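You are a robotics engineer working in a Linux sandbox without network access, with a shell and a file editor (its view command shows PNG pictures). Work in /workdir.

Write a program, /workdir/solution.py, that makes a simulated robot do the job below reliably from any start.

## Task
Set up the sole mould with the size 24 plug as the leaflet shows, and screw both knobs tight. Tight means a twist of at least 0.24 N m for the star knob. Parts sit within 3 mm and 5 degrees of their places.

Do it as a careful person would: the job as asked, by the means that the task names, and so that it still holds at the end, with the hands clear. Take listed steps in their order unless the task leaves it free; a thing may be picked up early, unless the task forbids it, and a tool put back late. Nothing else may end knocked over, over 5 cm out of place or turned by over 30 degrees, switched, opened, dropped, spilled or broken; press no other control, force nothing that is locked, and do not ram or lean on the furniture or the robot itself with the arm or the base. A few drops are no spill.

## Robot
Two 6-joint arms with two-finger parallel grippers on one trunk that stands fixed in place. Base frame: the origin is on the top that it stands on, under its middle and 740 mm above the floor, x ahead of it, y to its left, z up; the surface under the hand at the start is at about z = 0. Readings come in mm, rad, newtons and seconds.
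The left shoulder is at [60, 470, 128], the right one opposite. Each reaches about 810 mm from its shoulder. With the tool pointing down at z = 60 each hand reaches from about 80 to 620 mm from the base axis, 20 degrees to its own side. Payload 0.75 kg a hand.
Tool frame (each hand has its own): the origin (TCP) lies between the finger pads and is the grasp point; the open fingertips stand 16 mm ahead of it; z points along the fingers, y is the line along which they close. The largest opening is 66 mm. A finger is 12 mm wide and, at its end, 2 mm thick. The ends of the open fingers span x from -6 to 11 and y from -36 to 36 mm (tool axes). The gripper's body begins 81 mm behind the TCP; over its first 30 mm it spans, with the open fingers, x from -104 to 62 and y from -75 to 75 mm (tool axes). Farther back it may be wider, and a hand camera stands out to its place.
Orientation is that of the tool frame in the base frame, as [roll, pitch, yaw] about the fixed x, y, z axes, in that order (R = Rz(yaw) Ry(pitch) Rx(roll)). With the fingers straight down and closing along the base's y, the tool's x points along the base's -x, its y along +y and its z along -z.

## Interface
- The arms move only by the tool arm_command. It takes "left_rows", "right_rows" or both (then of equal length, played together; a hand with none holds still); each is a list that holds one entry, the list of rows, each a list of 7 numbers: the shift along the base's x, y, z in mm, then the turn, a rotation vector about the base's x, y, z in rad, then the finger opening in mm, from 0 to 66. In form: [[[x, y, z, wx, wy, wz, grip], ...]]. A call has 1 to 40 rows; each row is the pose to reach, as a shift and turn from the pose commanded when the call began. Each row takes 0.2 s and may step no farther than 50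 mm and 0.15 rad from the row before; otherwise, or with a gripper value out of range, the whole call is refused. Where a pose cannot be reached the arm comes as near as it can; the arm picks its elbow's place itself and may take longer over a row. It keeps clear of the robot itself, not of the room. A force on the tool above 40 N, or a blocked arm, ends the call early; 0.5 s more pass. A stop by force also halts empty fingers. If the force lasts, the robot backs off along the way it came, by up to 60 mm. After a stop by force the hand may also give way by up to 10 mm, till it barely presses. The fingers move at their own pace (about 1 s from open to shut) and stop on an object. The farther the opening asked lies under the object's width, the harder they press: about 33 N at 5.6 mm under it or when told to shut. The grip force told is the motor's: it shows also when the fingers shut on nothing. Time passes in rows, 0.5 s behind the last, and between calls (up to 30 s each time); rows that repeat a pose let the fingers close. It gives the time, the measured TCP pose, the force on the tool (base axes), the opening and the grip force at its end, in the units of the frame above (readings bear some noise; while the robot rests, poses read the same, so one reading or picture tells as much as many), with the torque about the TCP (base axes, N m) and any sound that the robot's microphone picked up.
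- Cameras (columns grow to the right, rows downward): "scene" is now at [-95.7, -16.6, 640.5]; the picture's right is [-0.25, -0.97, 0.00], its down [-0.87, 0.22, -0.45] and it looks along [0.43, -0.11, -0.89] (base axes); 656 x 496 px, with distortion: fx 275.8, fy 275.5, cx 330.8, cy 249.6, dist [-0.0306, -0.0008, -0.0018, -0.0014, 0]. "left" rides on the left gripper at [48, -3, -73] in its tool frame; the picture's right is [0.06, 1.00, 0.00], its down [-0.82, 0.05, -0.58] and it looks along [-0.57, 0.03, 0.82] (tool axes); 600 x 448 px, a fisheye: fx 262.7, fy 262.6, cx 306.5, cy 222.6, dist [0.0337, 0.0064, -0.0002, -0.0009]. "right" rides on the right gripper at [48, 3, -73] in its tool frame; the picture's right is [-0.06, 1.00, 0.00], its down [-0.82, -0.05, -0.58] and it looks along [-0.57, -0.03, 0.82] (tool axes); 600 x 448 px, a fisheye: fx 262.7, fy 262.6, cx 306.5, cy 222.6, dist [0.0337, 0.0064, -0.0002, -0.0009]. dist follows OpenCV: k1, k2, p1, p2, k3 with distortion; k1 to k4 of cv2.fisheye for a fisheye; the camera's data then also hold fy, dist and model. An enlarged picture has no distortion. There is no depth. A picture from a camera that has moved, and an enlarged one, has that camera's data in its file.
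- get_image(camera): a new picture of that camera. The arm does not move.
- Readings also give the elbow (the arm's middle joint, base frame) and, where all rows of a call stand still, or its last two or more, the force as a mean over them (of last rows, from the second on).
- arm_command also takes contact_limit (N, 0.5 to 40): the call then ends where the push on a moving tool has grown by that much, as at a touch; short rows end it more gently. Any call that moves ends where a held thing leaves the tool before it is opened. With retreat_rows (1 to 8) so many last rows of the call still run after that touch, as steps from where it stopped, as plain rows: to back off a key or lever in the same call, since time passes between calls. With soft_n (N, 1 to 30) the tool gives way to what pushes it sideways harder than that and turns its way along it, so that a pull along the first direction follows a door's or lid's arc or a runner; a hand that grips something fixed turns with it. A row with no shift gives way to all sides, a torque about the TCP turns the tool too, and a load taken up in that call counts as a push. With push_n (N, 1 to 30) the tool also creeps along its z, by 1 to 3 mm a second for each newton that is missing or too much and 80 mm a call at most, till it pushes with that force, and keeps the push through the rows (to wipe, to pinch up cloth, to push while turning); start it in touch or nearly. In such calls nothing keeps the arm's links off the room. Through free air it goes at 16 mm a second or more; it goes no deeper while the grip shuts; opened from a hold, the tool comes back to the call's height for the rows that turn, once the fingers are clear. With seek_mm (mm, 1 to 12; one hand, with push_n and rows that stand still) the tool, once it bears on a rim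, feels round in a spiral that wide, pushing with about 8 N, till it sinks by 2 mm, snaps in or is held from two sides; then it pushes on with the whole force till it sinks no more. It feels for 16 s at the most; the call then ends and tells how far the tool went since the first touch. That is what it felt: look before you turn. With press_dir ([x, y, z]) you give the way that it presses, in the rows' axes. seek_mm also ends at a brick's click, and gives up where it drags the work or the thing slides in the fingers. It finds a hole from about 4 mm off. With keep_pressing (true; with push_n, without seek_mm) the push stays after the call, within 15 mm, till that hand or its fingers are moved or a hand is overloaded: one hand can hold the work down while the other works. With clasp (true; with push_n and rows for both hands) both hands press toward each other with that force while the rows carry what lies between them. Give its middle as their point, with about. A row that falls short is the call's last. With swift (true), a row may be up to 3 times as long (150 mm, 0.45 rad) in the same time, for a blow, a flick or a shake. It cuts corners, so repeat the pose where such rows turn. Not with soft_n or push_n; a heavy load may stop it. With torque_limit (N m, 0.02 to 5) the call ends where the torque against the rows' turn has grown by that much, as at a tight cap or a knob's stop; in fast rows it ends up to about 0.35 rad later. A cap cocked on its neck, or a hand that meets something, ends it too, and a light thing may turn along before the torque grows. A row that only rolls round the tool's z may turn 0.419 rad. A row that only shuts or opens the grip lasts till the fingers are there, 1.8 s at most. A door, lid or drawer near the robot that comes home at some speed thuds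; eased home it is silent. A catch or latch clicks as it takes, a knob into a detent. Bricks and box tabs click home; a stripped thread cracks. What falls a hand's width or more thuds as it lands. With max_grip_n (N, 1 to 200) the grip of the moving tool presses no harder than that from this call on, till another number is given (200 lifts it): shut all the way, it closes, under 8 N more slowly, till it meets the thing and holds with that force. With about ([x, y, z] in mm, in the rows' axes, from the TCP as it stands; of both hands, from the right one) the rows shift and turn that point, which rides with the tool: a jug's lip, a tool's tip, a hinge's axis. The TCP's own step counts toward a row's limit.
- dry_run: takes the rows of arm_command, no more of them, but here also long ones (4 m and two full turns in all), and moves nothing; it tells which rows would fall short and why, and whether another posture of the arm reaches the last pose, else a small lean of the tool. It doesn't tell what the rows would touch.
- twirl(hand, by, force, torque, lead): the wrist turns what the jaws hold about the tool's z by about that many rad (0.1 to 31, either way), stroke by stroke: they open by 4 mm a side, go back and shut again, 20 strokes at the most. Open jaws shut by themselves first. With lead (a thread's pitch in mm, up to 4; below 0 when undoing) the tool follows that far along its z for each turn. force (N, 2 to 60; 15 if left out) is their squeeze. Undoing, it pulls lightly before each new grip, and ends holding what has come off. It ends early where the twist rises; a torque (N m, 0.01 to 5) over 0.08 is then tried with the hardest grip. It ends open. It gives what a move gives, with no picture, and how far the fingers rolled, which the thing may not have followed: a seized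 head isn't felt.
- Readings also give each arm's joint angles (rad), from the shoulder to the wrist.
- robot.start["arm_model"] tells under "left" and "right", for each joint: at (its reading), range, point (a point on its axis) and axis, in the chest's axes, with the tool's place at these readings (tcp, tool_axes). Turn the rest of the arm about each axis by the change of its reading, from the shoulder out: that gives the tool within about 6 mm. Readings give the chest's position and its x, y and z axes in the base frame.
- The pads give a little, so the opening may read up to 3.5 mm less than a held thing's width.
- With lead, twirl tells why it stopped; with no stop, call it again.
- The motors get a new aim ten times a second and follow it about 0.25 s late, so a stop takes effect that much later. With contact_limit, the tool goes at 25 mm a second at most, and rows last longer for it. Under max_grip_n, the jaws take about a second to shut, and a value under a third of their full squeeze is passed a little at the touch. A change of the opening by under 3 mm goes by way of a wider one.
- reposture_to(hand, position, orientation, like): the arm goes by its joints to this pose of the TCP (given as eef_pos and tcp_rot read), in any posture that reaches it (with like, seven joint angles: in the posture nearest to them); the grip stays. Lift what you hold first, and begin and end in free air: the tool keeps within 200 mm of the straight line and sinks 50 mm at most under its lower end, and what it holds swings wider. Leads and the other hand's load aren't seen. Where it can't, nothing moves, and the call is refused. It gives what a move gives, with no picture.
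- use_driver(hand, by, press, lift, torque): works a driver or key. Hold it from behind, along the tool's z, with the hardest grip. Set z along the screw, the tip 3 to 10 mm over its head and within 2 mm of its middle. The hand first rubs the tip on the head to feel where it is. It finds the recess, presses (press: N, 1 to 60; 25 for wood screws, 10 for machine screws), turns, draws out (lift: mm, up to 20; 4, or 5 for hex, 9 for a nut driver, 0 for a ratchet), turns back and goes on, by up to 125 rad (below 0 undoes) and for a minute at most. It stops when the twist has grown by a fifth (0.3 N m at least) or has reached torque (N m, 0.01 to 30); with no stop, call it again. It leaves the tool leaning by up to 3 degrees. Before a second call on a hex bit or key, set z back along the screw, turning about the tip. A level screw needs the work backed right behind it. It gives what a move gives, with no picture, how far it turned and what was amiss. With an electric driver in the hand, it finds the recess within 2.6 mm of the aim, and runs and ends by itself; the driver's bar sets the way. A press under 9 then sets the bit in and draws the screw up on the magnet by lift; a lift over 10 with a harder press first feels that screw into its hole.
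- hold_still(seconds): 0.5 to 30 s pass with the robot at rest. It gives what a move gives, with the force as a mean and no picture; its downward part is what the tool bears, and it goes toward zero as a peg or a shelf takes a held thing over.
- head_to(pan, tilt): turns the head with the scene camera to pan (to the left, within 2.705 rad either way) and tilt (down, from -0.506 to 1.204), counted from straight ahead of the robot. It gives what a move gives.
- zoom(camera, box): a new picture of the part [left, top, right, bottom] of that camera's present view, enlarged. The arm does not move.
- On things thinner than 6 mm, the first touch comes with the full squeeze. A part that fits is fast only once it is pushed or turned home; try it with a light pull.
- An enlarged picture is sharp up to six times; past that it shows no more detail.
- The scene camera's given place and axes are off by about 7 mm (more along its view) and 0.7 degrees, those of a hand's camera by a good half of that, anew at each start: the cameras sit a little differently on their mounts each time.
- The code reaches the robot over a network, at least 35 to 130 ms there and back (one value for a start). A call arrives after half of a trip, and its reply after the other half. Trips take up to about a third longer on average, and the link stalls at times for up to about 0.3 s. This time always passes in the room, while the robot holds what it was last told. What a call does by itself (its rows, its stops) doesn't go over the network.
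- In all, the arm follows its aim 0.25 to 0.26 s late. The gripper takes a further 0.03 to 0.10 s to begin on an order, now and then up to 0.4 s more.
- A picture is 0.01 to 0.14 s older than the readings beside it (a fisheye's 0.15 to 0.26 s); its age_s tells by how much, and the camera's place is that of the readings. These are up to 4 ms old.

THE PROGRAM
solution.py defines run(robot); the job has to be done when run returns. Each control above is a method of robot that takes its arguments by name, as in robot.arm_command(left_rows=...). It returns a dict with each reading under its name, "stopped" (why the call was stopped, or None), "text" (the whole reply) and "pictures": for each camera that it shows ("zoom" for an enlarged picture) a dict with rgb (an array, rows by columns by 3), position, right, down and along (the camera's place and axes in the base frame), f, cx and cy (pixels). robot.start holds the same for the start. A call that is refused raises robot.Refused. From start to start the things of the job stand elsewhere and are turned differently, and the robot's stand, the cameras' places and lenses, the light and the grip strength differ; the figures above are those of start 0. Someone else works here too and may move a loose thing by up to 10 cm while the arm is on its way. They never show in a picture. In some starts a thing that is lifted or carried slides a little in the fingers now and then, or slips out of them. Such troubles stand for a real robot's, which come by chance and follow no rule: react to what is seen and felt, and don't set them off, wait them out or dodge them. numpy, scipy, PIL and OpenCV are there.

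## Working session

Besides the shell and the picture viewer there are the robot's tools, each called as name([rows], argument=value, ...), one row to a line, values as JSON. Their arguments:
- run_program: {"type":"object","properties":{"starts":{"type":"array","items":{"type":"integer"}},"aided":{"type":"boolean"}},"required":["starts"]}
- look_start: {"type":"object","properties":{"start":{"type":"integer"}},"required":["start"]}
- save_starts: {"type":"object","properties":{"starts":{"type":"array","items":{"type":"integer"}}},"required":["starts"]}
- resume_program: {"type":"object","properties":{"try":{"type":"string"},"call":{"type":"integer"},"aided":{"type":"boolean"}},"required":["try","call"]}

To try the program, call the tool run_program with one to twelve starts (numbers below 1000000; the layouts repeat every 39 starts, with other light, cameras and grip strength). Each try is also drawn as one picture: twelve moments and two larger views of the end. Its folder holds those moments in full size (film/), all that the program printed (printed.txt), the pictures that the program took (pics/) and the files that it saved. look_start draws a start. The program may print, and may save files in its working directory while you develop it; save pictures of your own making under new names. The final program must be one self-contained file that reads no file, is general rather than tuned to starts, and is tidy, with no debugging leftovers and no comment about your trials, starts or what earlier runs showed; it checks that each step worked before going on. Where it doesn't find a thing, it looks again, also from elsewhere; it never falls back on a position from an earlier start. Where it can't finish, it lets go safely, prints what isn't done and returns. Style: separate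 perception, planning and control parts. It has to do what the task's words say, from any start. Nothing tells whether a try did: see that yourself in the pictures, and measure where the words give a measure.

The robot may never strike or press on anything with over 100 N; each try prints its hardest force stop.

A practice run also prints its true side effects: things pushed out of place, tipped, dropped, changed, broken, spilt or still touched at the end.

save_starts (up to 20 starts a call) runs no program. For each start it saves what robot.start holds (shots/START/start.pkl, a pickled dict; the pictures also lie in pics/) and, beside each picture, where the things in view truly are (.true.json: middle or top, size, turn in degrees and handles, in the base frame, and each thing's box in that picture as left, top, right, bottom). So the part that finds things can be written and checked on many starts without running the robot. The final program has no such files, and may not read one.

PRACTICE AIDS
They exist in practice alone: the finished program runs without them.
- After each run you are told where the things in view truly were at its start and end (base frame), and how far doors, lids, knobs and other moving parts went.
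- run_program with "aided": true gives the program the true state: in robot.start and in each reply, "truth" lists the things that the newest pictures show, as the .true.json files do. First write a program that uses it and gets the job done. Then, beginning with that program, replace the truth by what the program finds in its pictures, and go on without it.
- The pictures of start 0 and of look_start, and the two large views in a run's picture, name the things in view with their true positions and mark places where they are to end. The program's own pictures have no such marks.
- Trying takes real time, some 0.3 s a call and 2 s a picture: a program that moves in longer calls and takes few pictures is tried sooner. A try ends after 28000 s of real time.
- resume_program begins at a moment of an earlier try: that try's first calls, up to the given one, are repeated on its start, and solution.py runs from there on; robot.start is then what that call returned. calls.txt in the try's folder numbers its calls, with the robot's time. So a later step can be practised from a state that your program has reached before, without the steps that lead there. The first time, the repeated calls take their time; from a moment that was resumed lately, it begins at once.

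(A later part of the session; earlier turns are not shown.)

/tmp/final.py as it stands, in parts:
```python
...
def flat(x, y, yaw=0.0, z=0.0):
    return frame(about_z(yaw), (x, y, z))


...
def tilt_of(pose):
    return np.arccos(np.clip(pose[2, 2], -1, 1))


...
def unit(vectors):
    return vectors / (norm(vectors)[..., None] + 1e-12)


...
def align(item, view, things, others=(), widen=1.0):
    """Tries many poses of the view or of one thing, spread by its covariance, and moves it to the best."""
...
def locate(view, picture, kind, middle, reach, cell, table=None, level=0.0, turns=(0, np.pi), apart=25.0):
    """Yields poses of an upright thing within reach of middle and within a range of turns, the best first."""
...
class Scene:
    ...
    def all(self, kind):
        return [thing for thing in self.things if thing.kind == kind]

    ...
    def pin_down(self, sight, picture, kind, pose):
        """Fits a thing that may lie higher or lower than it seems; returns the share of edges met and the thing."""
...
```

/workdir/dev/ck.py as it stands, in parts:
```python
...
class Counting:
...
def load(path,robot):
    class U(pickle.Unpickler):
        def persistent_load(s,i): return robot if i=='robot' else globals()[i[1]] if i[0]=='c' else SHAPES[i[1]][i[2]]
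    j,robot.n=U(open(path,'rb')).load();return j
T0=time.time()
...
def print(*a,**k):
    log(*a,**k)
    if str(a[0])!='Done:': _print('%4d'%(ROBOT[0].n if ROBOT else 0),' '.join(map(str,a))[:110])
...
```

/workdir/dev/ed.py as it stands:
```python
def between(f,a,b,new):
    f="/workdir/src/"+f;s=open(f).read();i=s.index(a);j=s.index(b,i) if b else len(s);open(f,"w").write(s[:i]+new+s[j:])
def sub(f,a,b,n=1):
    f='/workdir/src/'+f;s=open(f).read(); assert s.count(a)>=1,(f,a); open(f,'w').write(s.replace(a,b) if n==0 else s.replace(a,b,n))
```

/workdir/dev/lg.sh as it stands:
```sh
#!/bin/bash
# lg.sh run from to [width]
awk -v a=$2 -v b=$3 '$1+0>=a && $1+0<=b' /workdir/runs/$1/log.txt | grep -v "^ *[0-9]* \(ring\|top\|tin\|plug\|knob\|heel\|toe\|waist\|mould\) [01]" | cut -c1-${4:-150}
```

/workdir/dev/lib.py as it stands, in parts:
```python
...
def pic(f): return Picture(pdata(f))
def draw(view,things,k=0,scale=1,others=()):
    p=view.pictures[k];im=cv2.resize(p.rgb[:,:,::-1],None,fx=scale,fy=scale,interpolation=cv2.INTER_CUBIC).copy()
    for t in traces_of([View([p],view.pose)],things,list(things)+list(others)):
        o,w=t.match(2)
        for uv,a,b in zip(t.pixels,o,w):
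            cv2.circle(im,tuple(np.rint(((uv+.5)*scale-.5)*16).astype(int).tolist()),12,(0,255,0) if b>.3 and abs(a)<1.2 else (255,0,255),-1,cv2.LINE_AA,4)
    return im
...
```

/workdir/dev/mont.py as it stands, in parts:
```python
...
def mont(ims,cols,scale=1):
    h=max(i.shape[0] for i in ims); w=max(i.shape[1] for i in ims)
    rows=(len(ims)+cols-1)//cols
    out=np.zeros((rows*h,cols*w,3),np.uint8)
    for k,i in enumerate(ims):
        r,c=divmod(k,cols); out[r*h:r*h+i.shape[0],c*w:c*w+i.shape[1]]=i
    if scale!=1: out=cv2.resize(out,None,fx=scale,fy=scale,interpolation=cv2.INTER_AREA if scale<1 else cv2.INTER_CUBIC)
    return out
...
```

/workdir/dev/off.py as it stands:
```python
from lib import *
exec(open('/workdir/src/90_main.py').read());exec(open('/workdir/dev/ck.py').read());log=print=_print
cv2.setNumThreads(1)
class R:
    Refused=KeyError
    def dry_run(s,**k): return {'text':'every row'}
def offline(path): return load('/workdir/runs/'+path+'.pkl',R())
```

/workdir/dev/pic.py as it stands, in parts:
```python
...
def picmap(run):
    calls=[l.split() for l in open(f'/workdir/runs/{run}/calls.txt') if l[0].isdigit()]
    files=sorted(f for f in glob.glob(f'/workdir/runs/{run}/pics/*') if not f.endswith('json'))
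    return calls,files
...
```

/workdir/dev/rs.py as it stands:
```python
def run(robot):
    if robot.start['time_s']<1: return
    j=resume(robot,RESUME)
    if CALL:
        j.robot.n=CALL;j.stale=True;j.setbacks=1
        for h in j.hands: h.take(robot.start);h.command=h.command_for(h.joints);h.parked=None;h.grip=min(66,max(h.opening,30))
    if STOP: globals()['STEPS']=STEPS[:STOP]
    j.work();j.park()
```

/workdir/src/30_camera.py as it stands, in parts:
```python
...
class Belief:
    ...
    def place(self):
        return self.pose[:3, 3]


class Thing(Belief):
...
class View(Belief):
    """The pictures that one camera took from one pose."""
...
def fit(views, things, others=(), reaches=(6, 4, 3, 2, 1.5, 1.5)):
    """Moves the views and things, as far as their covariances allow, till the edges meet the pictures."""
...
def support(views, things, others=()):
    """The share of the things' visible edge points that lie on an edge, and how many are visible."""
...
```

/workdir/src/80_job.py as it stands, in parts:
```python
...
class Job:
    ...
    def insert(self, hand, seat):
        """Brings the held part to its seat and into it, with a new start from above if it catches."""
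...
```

```bash
cd /workdir && dev/lg.sh 054_start51 285 375 170; echo; dev/lg.sh 054_start53 285 336 170; cat dev/pic.py dev/crop.py dev/mont.py
```

```text
 285   settle 1 [ 0.  -0.   0.   0.   0.1 -0. ] ring 0.97/39 top 0.86/78 mould 0.82/258 heel 0.92/101 toe 0.94/163 waist 0.90/322
 285 {23: (0.76, 2.1), 24: (0.95, -2.0), 25: (0.73, -4.9)}
 285   plug turned by -2.0
 285 Done: size 24 plug
 285 CHECKPOINT ck4 285 304.2 real 376
 290 MOVE ring left 0.0 w 25.5 slant 0.00 rest 0.0 True [318. 427.  -0.] (np.float64(0.0), array([359.,  31.]))
 294   settle 1 [ 0.  -0.   0.   0.  -0.1 -0. ] ring 0.95/286
 297   settle 1 [-0.  -0.1 -0.1 -0.   0.   0. ] ring 0.95/264
 303   at [ 0.1 -0.8  0.   0.   0.1  0.1]
 304   gripped 26.2 25.5 20.3
 307   held 0.93 [ 4.5 -0.4  2.6  1.4  8.7 -3.4]
 307   settle 1 [0. 0. 0. 0. 0. 0.] 
 307     TRUE ring  [320. 423.  64.] mine-true [-2.6  1.4 -0. ] yaw 27.0 26.8
 311   held 0.88 [ 1.8  0.1  0.6  0.3  3.8 -1.1]
 311   settle 1 [ 0.1  0.4  0.2 -0.   0.1  0.1] mould 0.77/61 knob 0.98/19 plug 0.97/29 heel 0.85/32 toe 1.00/27 waist 0.99/43
 311     TRUE ring  [360.  37. 118.] mine-true [-5.7  1.8 -0.1] yaw -89.0 -89.7
 314   held 0.88 [ 1.5 -0.   0.3  0.5  3.1 -1. ]
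 314   settle 1 [ 0.2  0.2 -0.1 -0.1  0.   0.1] top 0.69/23 mould 0.92/44 knob 0.98/28 plug 0.92/29 plug 0.96/28 heel 0.87/40 toe 0.99/31 waist 0.98/76 plug 0.83/26
 314     TRUE ring  [364.  34.  86.] mine-true [-5.3  0.9 -0.3] yaw -89.0 -89.7
 320   held 0.82 [ 1.8 -0.1  0.5  0.4  3.9 -1.2]
 320   settle 1 [-0.1  0.  -0.2 -0.   0.   0. ] top 0.63/17 mould 0.93/43 knob 0.98/28 plug 0.93/29 plug 0.90/28 heel 0.94/37 toe 1.00/33 waist 0.96/85 plug 0.86/30
 320     TRUE ring  [364.  32.  78.] mine-true [-5.6  1.3 -0.4] yaw -89.0 -89.7
 320   hover [-0.8  2.6 -5.1  4.3  0.7  0.9] [ 1. -4. -1. -4.  2.  2.]
 325   hover [-1.4  1.2 -2.   0.2  0.2  0.1] [ 0. -4. -4. -4.  2.  1.]
 331   held 0.9 [ 2.1 -0.3  0.8  0.8  4.  -1.3]
 331   settle 1 [-0.1 -0.  -0.2 -0.   0.   0. ] mould 0.88/47 knob 0.97/28 plug 0.93/29 plug 0.87/23 heel 0.98/31 toe 0.99/36 waist 0.98/72 plug 0.84/22
 331     TRUE ring  [366.  31.  83.] mine-true [-6.3  1.5 -0.1] yaw -89.0 -89.2
 331   hover [0.5 1.7 0.1 3.9 0.6 1.4] [ 0. -3. -4. -3.  3. -0.]
 332 Setback: the left arm was stopped: stopped (left hand): the held thing left the tool; the commanded pose is now the measured one
 344 {23: (0.97, -89.9), 24: (0.77, -95.6), 25: (0.89, -91.4)}
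 345 {23: (0.89, -90.7), 24: (0.74, -86.2), 25: (0.96, -91.9)}
 348 aloft ring [(0.83, np.float64(0.78), array([373.,  35.,  37.])), (0.83, np.float64(0.37), array([378.,  37.,  30.])), (0.63, np.float64(0.39), array([334.,  23.,  23
 354   settle 1 [ 0.1 -0.   0.2  0.   0.1  0. ] mould 0.85/170 heel 0.87/39 toe 0.98/44 waist 0.96/64 plug 0.88/24 top 0.90/143 plug 0.94/30
 354   inspect ring 0.93
 354   sits ring 3.8 37.2 [ 6.7  2.4 20.5  5.9  6.8 -4.3]
 357 MOVE ring left 0.21 w 25.5 slant 0.13 rest 0.0 True [366.  34.  46.] (np.float64(0.0), array([359.,  31.]))
 361   settle 1 [-0.1  0.1  0.1  0.  -0.  -0.1] mould 0.92/97 heel 0.83/22 toe 0.99/39 waist 0.97/63 plug 0.92/24
 361   inspect ring 0.96
 364   settle 1 [ 0.2  0.1 -0.1 -0.   0.1  0. ] mould 0.94/82 toe 0.99/46 waist 0.97/66 plug 0.89/28
 364   inspect ring 0.96
 370   at [ 0.2 -0.3  0.4 -0.1  0.1 -0.2]
 371   gripped 26.2 25.5 21.1
 372 Setback: the left arm was stopped: stopped in row 6 (left hand): the held thing left the tool; the commanded pose is now the measured one

 285   settle 1 [-0.1  0.   0.2  0.  -0.   0. ] ring 0.99/160 top 0.97/22 mould 0.89/255 knob 0.97/67 heel 0.92/108 toe 0.65/118 waist 0.87/329
 285   refind toe 0.95 [-0.2 -0.6 -0.   0.  -0.  -2.3]
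 285 {23: (0.74, 1.5), 24: (0.91, 0.3), 25: (0.71, -1.0)}
 285   plug turned by 0.3
 285 Done: size 24 plug
 285 CHECKPOINT ck4 285 308.5 real 394
 291 MOVE ring left 0.53 w 25.5 slant 0.30 rest 0.0 True [406. 183.   0.] (np.float64(0.0), array([363., -72.]))
 295   settle 1 [ 0.1  0.1  0.1  0.  -0.   0. ] ring 0.93/312 mould 0.76/36
 298   settle 1 [ 0.   0.2 -0.1  0.  -0.   0. ] ring 0.93/274
 304   at [-0.6 -0.3  0.6  0.1 -0.1 -0.2]
 305   gripped 26.2 25.5 21.8
 308   held 0.88 [ -7.4   0.5   2.7  -1.7 -13.1  -4.8]
 308   settle 1 [-0.   0.1  0.1  0.   0.   0. ] mould 0.81/30
 308     TRUE ring  [424. 186.  58.] mine-true [-0.2 -2.6 -0.5] yaw 179.0 178.7
 311 Setback: the left arm was stopped: stopped in row 17 (left hand): the held thing left the tool; the commanded pose is now the measured one
 323 {23: (0.97, -91.3), 24: (0.77, -97.5), 25: (0.89, -93.0)}
 324 {23: (0.88, -90.3), 24: (0.74, -86.8), 25: (0.96, -91.7)}
 327 aloft ring [(0.58, np.float64(0.41), array([375., -30.,  32.])), (0.58, np.float64(0.37), array([375., -30.,  31.])), (0.52, np.float64(0.36), array([338., -78.,  25
 332   settle 1 [ 0.1  0.9 -0.   0.1  0.  -0.1] top 1.00/43 plug 0.96/21 tin 0.77/38
 332   inspect ring 0.57
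 332   sits ring -29.4 -29.2 [  70.3 -293.8  -29.3    0.1   -0.   171. ]
 334 Setback: the ring plate is out of reach
import sys,glob,os
def picmap(run):
    calls=[l.split() for l in open(f'/workdir/runs/{run}/calls.txt') if l[0].isdigit()]
    files=sorted(f for f in glob.glob(f'/workdir/runs/{run}/pics/*') if not f.endswith('json'))
    return calls,files
if __name__=='__main__':
    c,f=picmap(sys.argv[1]);n=[x[0] for x in c if x[3] in('get_image','zoom')]
    print(len(n),len(f))
    f=f[len(f)-len(n):]
    for k in sys.argv[2:]: print(k,f[n.index(k)])
import sys,cv2;sys.path.insert(0,'/workdir/dev')
from pic import picmap
from mont import mont
# out cols scale x0 y0 x1 y1 run:call ...
out,cols,sc=sys.argv[1],int(sys.argv[2]),float(sys.argv[3]);x0,y0,x1,y1=map(int,sys.argv[4:8]);ims=[]
for a in sys.argv[8:]:
    r,k=a.split(':');c,f=picmap(r);n=[x[0] for x in c if x[3] in('get_image','zoom')];f=f[len(f)-len(n):] if len(f)>=len(n) else ['']*(len(n)-len(f))+f
    i=cv2.resize(cv2.imread(f[n.index(k)])[y0:y1,x0:x1],None,fx=sc,fy=sc,interpolation=cv2.INTER_CUBIC if sc>1 else cv2.INTER_AREA);cv2.putText(i,a,(3,14),0,0.45,(0,255,255),1);ims.append(i)
cv2.imwrite(out,mont(ims,cols))
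import cv2,numpy as np,sys
def mont(ims,cols,scale=1):
    h=max(i.shape[0] for i in ims); w=max(i.shape[1] for i in ims)
    rows=(len(ims)+cols-1)//cols
    out=np.zeros((rows*h,cols*w,3),np.uint8)
    for k,i in enumerate(ims):
        r,c=divmod(k,cols); out[r*h:r*h+i.shape[0],c*w:c*w+i.shape[1]]=i
    if scale!=1: out=cv2.resize(out,None,fx=scale,fy=scale,interpolation=cv2.INTER_AREA if scale<1 else cv2.INTER_CUBIC)
    return out
if __name__=='__main__':
    out,cols,scale=sys.argv[1],int(sys.argv[2]),float(sys.argv[3])
    ims=[]
    for f in sys.argv[4:]:
        i=cv2.imread(f); cv2.putText(i,'/'.join(f.split('/')[-3:])[-34:],(3,14),0,0.45,(0,255,255),1); ims.append(i)
    cv2.imwrite(out,mont(ims,cols,scale))
```

```bash
cd /workdir && python3 dev/crop.py /tmp/a.png 3 0.9 0 0 660 500 054_start47:361 054_start47:367 054_start47:377 054_start51:348 054_start51:354 054_start51:364 054_start53:327 054_start53:346 2>&1 | tail -3; grep -n "^32[5-9] \|^34[4-8] " runs/054_start53/calls.txt | cut -c1-150
```

```text
325:325 357.3 s zoom
326:326 357.4 s zoom
327:327 359.0 s zoom
328:328 360.6 s dry_run
329:329 360.7 s dry_run
344:344 386.6 s zoom
345:345 386.7 s zoom
346:346 388.4 s zoom
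347:347 389.7 s dry_run
348:348 389.8 s dry_run
```

View /tmp/a.png

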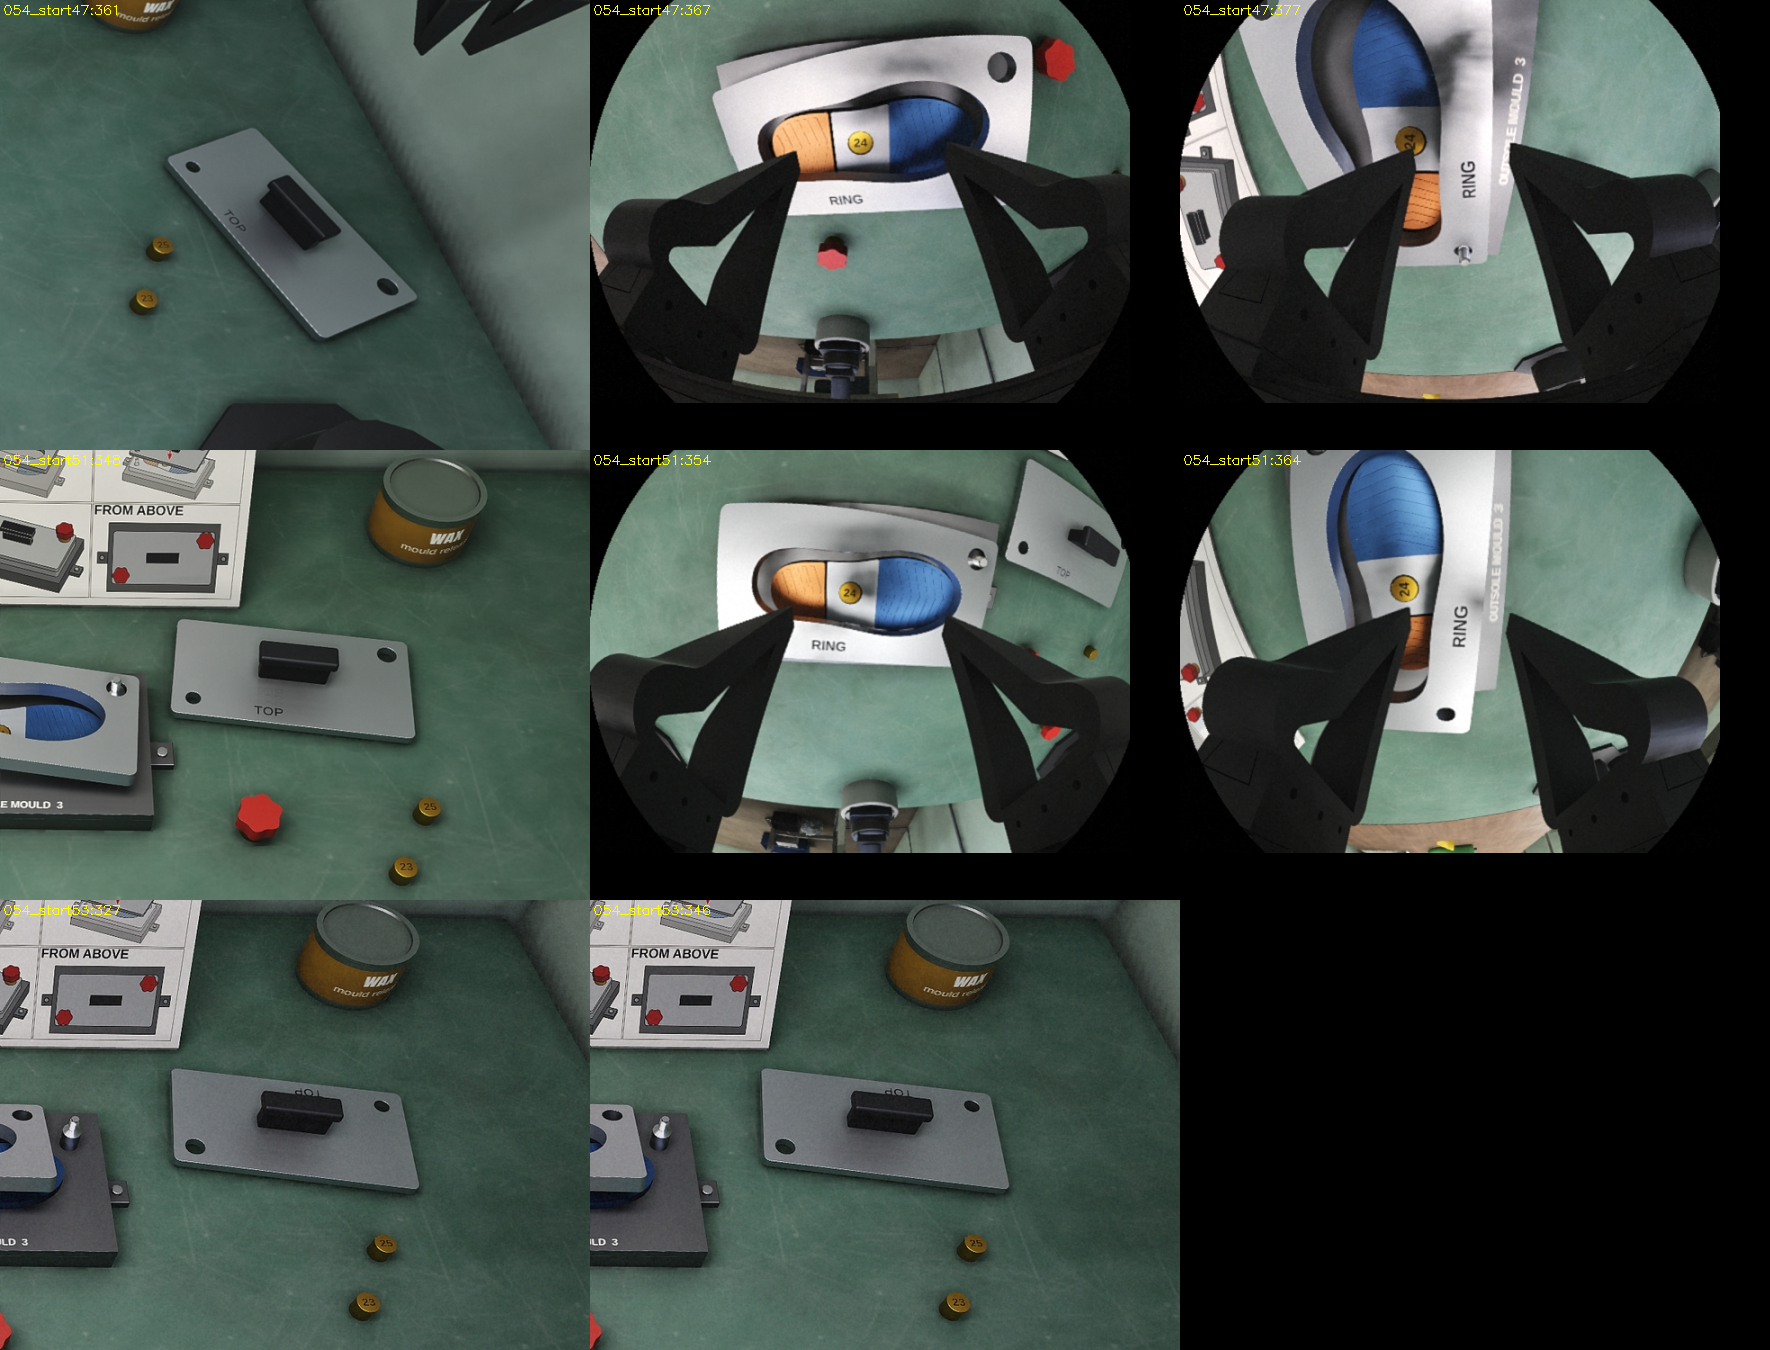

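```bash
cd /workdir && export OMP_NUM_THREADS=1 OPENBLAS_NUM_THREADS=1; cat > dev/t15.py <<'E'
from off import *
from pic import picmap
import time
def picat(run,k):
    c,f=picmap(run);n=[x[0] for x in c if x[3] in('get_image','zoom')];f=f[len(f)-len(n):];return f[n.index(str(k))]
def pin(s,sight,picture,kind,pose):
    ray = unit(pose[:3, 3] - sight.place)
    view,res=View([picture], sight.pose),[]
    for spread in SP:
        doubt = np.diag(np.square(spread*np.array([3, 3, 2, 0.12, 0.12, 0.1])))
        doubt[:3, :3] += (12*spread) ** 2 * np.outer(ray, ray)
        thing=Thing(kind,pose,doubt)
        align(thing,view,[thing])
        fit([view], [thing], reaches=(5, 4, 3, 2, 1.5,1.5))
        res.append((support([view],[thing])[0],thing))
    return res
SP=(0.4,1.0,1.5)
ims=[]
for run,k in (('054_start47',360),('054_start47',400),('054_start47',401),('054_start51',347),('054_start53',326),('054_start53',327)):
    j=offline(run+'/ck4');s=j.scene
    picture=pic(picat(run,k));sight=View([picture],picture.reported@s.mount)
    wide=s.sight
    # zoom pictures have own camera frame
    sight=View([picture],wide.pose)
    base=s.mould if k not in(401,327) else s.all('top')[0]
    level=base.place[2]+base.shape[0].top
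    t=time.time()
    found=locate(sight,picture,'ring',base.place,70,2,s.table,level)
    best=None
    for (_, (pose, score)), flip in product(zip(range(3), found), (0, np.pi)):
        old=s.pin_down(sight,picture,'ring',pose@flat(0,0,flip))
        res=pin(s,sight,picture,'ring',pose@flat(0,0,flip))
        print(run,k,'%.2f'%score,'old %.2f'%old[0],old[1].place.round(),[('%.2f'%a,'%.0f'%b.place[2],'%.2f'%tilt_of(b.pose)) for a,b in res])
        for r in res:
            if best is None or r[0]>best[0]: best=r
    print(time.time()-t)
    ims.append(draw(sight,[best[1]]))
cv2.imwrite('/tmp/a.png',mont(ims,3,0.9))
E
cd dev && python3 t15.py; sed -n 1,58p ../src/30_camera.py
```

```text
# ======================================================================================================
# Perception
# ======================================================================================================

class Picture:
    """One picture with its lens. Points are given in the camera's frame."""

    def __init__(self, data, scale=1.0):
        self.rgb = cv2.resize(np.ascontiguousarray(data["rgb"][..., :3]), None, None, scale, scale, cv2.INTER_AREA)
        self.size = np.array(self.rgb.shape[1::-1])
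        self.focal = np.array([data["f"], data.get("fy", data["f"])]) * scale
        self.centre = (np.array([data["cx"], data["cy"]]) + 0.5) * scale - 0.5
        self.model, self.dist = data.get("model"), data.get("dist")
        axes = Rotation.from_matrix(np.array([data["right"], data["down"], data["along"]], float).T)
        self.reported = frame(axes.as_matrix(), data["position"])
        self.smooth = cv2.GaussianBlur(self.rgb.astype(np.float32), (0, 0), 0.7)
        self.usable = np.zeros(self.rgb.shape[:2], np.uint8)
        self.usable[3:-3, 3:-3] = 1

    def pixels(self, points):
        x, y, z = np.moveaxis(np.asarray(points, float), -1, 0)
        k = self.dist
        if self.model == "fisheye":
            radius = np.hypot(x, y) + 1e-9
            angle = np.minimum(np.arctan2(radius, z), 1.7)
            scale = angle * np.polyval([k[3], k[2], k[1], k[0], 1], angle ** 2) / radius
            u, v = x * scale, y * scale
        else:
            u, v = x / np.maximum(z, 1e-3), y / np.maximum(z, 1e-3)
            if k is not None:
                r2 = np.minimum(u * u + v * v, 4.0)
                scale = np.polyval([k[4], k[1], k[0], 1], r2)
                u, v = (u * scale + 2 * k[2] * u * v + k[3] * (r2 + 2 * u * u),
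                        v * scale + 2 * k[3] * u * v + k[2] * (r2 + 2 * v * v))
        return np.stack([u, v], -1) * self.focal + self.centre

    def gradient(self, points):
        """The pixels' derivative by the points, n x 2 x 3."""
        here = self.pixels(points)
        return np.stack([(self.pixels(points + step) - here) * 100 for step in np.eye(3) / 100], -1)

    def shows(self, pixels):
        cell = np.clip(np.rint(pixels), 0, self.size - 1).astype(int)
        return self.usable[cell[..., 1], cell[..., 0]] > 0

    def leave_out(self, cover):
        self.usable[cv2.dilate(cover, np.ones((7, 7), np.uint8)) > 0] = 0

    def colours(self, pixels):
        pixels = np.asarray(pixels, np.float32)
        return cv2.remap(self.smooth, pixels[..., 0], pixels[..., 1], cv2.INTER_LINEAR,
                         borderMode=cv2.BORDER_REPLICATE)

    def contrast(self, pixels, normals, offsets):
        """The strength of an edge at each offset along each normal, against the brightness there."""
        line = pixels[:, None] + normals[:, None] * offsets[None, :, None]
        across, along = normals[:, None] * 0.7, np.c_[-normals[:, 1], normals[:, 0]][:, None]
        ahead = sum(self.colours(line + across + k * along) for k in (-1, 0, 1)) / 3Traceback (most recent call last):
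  File "/workdir/dev/t15.py", line 20, in <module>
    j=offline(run+'/ck4');s=j.scene
  File "/workdir/dev/off.py", line 7, in offline
    def offline(path): return load('/workdir/runs/'+path+'.pkl',R())
                              ~~~~^^^^^^^^^^^^^^^^^^^^^^^^^^^^^^^^^^
  File "<string>", line 47, in load
  File "<string>", line 31, in load
AttributeError: Can't get attribute 'Refused' on <module '__main__' from '/workdir/dev/t15.py'>
```

```bash
cd /workdir && export OMP_NUM_THREADS=1 OPENBLAS_NUM_THREADS=1; python3 - <<'E'
import sys; sys.path.insert(0,'dev')
from ed import *
sub('../dev/ck.py',"""    class U(pickle.Unpickler):
""","""    class U(pickle.Unpickler):
        def find_class(s,m,n): return robot.Refused if n=='Refused' else super().find_class(m,n)
""")
E
cd dev && python3 t15.py
```

```text
054_start47 360 0.93 old 0.67 [382. -65.  34.] [('0.96', '45', '0.17'), ('0.97', '46', '0.17'), ('0.97', '46', '0.17')]
054_start47 360 0.93 old 0.42 [386. -66.  29.] [('0.65', '44', '0.16'), ('0.68', '46', '0.17'), ('0.68', '46', '0.17')]
054_start47 360 0.56 old 0.40 [392. -89.  29.] [('0.43', '28', '0.07'), ('0.45', '34', '0.14'), ('0.62', '4', '0.13')]
054_start47 360 0.56 old 0.37 [393. -90.  27.] [('0.38', '26', '0.04'), ('0.43', '38', '0.15'), ('0.44', '48', '0.16')]
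054_start47 360 0.56 old 0.41 [383. -43.  25.] [('0.42', '27', '0.04'), ('0.47', '30', '0.11'), ('0.49', '34', '0.13')]
054_start47 360 0.56 old 0.37 [383. -42.  24.] [('0.36', '26', '0.04'), ('0.40', '10', '0.17'), ('0.41', '9', '0.24')]
3.1511306762695312
054_start47 400 0.94 old 0.64 [385. -67.  30.] [('0.80', '35', '0.14'), ('0.97', '46', '0.17'), ('0.97', '46', '0.17')]
054_start47 400 0.94 old 0.46 [389. -69.  26.] [('0.57', '29', '0.14'), ('0.68', '46', '0.17'), ('0.68', '46', '0.17')]
054_start47 400 0.60 old 0.42 [382. -45.  27.] [('0.43', '24', '0.12'), ('0.48', '30', '0.09'), ('0.69', '21', '0.16')]
054_start47 400 0.60 old 0.36 [384. -45.  24.] [('0.36', '25', '0.02'), ('0.41', '7', '0.20'), ('0.38', '7', '0.15')]
054_start47 400 0.56 old 0.39 [ 395. -100.   27.] [('0.41', '26', '0.03'), ('0.43', '35', '0.12'), ('0.44', '45', '0.15')]
054_start47 400 0.56 old 0.40 [394. -99.  28.] [('0.41', '28', '0.07'), ('0.44', '36', '0.13'), ('0.46', '49', '0.17')]
3.0533363819122314
054_start47 401 0.97 old 0.62 [ 332. -532.   -2.] [('0.60', '-1', '0.01'), ('0.62', '-3', '0.00'), ('0.62', '-3', '0.00')]
054_start47 401 0.97 old 0.52 [ 331. -531.   -2.] [('0.50', '-0', '0.01'), ('0.53', '-3', '0.00'), ('0.53', '-3', '0.00')]
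054_start47 401 0.54 old 0.37 [ 301. -533.    7.] [('0.36', '9', '0.01'), ('0.37', '6', '0.01'), ('0.37', '5', '0.01')]
054_start47 401 0.54 old 0.32 [ 300. -533.    8.] [('0.32', '9', '0.02'), ('0.32', '7', '0.02'), ('0.32', '5', '0.01')]
054_start47 401 0.53 old 0.32 [ 350. -514.    7.] [('0.32', '9', '0.01'), ('0.33', '1', '0.00'), ('0.33', '-2', '0.00')]
054_start47 401 0.53 old 0.32 [ 346. -512.   10.] [('0.32', '11', '0.02'), ('0.33', '2', '0.02'), ('0.33', '-3', '0.04')]
3.5133113861083984
054_start51 347 0.83 old 0.78 [373.  35.  37.] [('0.95', '45', '0.15'), ('0.96', '46', '0.15'), ('0.96', '46', '0.15')]
054_start51 347 0.83 old 0.37 [378.  37.  30.] [('0.66', '44', '0.14'), ('0.68', '46', '0.15'), ('0.68', '46', '0.15')]
054_start51 347 0.63 old 0.39 [334.  23.  23.] [('0.40', '24', '0.04'), ('0.40', '24', '0.04'), ('0.41', '63', '0.18')]
054_start51 347 0.63 old 0.36 [333.  23.  24.] [('0.31', '24', '0.06'), ('0.36', '11', '0.01'), ('0.36', '7', '0.01')]
054_start51 347 0.58 old 0.38 [372.  12.  27.] [('0.39', '27', '0.05'), ('0.44', '18', '0.11'), ('0.30', '-4', '0.29')]
054_start51 347 0.58 old 0.36 [373.  13.  27.] [('0.36', '26', '0.05'), ('0.45', '38', '0.14'), ('0.78', '31', '0.14')]
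2.878540277481079
054_start53 326 0.58 old 0.41 [375. -30.  32.] [('0.34', '31', '0.04'), ('0.43', '40', '0.10'), ('0.56', '44', '0.21')]
054_start53 326 0.58 old 0.37 [375. -30.  31.] [('0.41', '32', '0.07'), ('0.45', '36', '0.11'), ('0.95', '43', '0.32')]
054_start53 326 0.51 old 0.36 [338. -78.  25.] [('0.38', '25', '0.04'), ('0.36', '24', '0.01'), ('0.38', '51', '0.21')]
054_start53 326 0.51 old 0.36 [339. -79.  24.] [('0.38', '26', '0.04'), ('0.37', '32', '0.31'), ('0.37', '43', '0.17')]
054_start53 326 0.47 old 0.33 [338. -35.  26.] [('0.33', '25', '0.02'), ('0.34', '43', '0.18'), ('0.39', '57', '0.14')]
054_start53 326 0.47 old 0.32 [337. -35.  27.] [('0.32', '27', '0.02'), ('0.34', '25', '0.33'), ('0.34', '38', '0.20')]
2.9734106063842773
054_start53 327 0.93 old 0.61 [ 432. -364.   -1.] [('0.59', '1', '0.01'), ('0.61', '-2', '0.00'), ('0.61', '-3', '0.00')]
054_start53 327 0.93 old 0.56 [ 432. -364.   -1.] [('0.55', '2', '0.01'), ('0.57', '-2', '0.00'), ('0.57', '-3', '0.00')]
054_start53 327 0.53 old 0.36 [ 427. -332.   10.] [('0.36', '10', '0.02'), ('0.35', '4', '0.02'), ('0.39', '-20', '0.16')]
054_start53 327 0.53 old 0.36 [ 427. -333.    9.] [('0.36', '10', '0.02'), ('0.36', '9', '0.02'), ('0.41', '-16', '0.12')]
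054_start53 327 0.52 old 0.35 [ 420. -385.    9.] [('0.35', '10', '0.03'), ('0.35', '7', '0.02'), ('0.35', '4', '0.01')]
054_start53 327 0.52 old 0.35 [ 420. -384.    9.] [('0.36', '10', '0.03'), ('0.36', '9', '0.03'), ('0.37', '-7', '0.14')]
3.0551092624664307
```

```bash
cd /workdir && grep -H " aloft " runs/0[345]*/log.txt | sed 's/np.float64//g; s/array//g' | awk -F: '!seen[$1]++' | cut -c1-200; cat dev/rs.py >/dev/null
```

```text
runs/035_start2/log.txt: 323 aloft plug [(1.57, (0.67), ([352., -68.,  34.])), (0.54, (0.48), ([ 337., -199.,   23.])), (0.49, (0.65), ([ 408., -168.,   20.])), (0.92, (0.68), ([419., 278.,  10.])), (
runs/035_start3/log.txt: 389 aloft knob [(0.54, (0.48), ([437.,  65.,  56.])), (0.48, (0.47), ([395., -46.,  49.])), (0.46, (0.32), ([ 433., -128.,   46.]))]
runs/035_start5/log.txt: 193 aloft plug [(0.95, (0.72), ([351.,  35.,  32.])), (0.52, (0.35), ([319., 110.,  24.])), (0.5, (0.64), ([332., -97.,  29.])), (0.93, (0.65), ([576., 376.,  11.])), (0.4, (0
runs/035_start8/log.txt: 133 aloft toe [(1.46, (0.87), ([ 377., -108.,   18.])), (0.69, (0.41), ([360., -70.,  31.])), (0.49, (0.25), ([350., -99.,  23.])), (0.62, (0.57), ([392., 312.,  15.])), (0.41
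runs/039_start13/log.txt: 286 aloft ring [(1.09, (0.87), ([366., -65.,  26.])), (1.09, (0.68), ([366., -65.,  26.])), (0.58, (0.43), ([365., -91.,  27.])), (0.58, (0.41), ([365., -92.,  27.])), (0.54,
runs/039_start18/log.txt:  69 aloft heel [(1.42, (0.97), ([319.,  42.,  24.])), (0.57, (0.32), ([349., -13.,  27.])), (0.51, (0.53), ([351.,  88.,  24.])), (0.56, (0.55), ([516., 430.,  14.])), (0.51,
runs/048_start22/log.txt: 700 aloft top [(1.1, (0.81), ([370., -76.,  38.])), (1.1, (0.88), ([370., -76.,  38.])), (0.7, (0.5), ([369., -48.,  39.])), (0.7, (0.49), ([367., -47.,  41.])), (0.7, (0.47)
runs/048_start23/log.txt: 475 aloft top [(1.09, (0.97), ([309., -67.,  38.])), (1.09, (0.9), ([309., -67.,  38.])), (0.69, (0.55), ([309., -92.,  39.])), (0.69, (0.55), ([309., -92.,  38.])), (0.69, (
runs/048_start25/log.txt: 114 aloft heel [(1.45, (0.97), ([396., -13.,  26.])), (0.57, (0.36), ([ 344., -114.,   28.])), (0.54, (0.31), ([373., -12.,  23.])), (0.54, (0.54), ([555., 235.,  14.])), (0.
runs/048_start26/log.txt: 511 aloft top [(1.09, (0.91), ([319., -19.,  38.])), (1.09, (0.85), ([319., -19.,  38.])), (0.73, (0.54), ([319., -42.,  39.])), (0.73, (0.53), ([319., -43.,  38.])), (0.72, 
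runs/048_start29/log.txt: 209 aloft waist [(0.59, (0.57), ([341., -58.,  31.])), (0.51, (0.35), ([297., -83.,  23.])), (0.51, (0.34), ([295.,  20.,  26.])), (0.75, (0.29), ([333., 220.,   9.])), (0.65
runs/048_start31/log.txt: 129 aloft toe [(0.58, (0.57), ([ 356., -126.,   25.])), (0.47, (0.28), ([363., -37.,  24.])), (0.47, (0.38), ([355., -90.,  27.])), (1.2, (0.5), ([356., 346.,  23.])), (0.63,
runs/054_start47/log.txt: 361 aloft ring [(0.93, (0.67), ([382., -65.,  34.])), (0.93, (0.42), ([386., -66.,  29.])), (0.57, (0.4), ([392., -89.,  29.])), (0.57, (0.37), ([393., -90.,  27.])), (0.56, 
runs/054_start51/log.txt: 348 aloft ring [(0.83, (0.78), ([373.,  35.,  37.])), (0.83, (0.37), ([378.,  37.,  30.])), (0.63, (0.39), ([334.,  23.,  23.])), (0.63, (0.36), ([333.,  23.,  24.])), (0.58,
runs/054_start53/log.txt: 327 aloft ring [(0.58, (0.41), ([375., -30.,  32.])), (0.58, (0.37), ([375., -30.,  31.])), (0.52, (0.36), ([338., -78.,  25.])), (0.52, (0.36), ([339., -79.,  24.])), (0.47,
```

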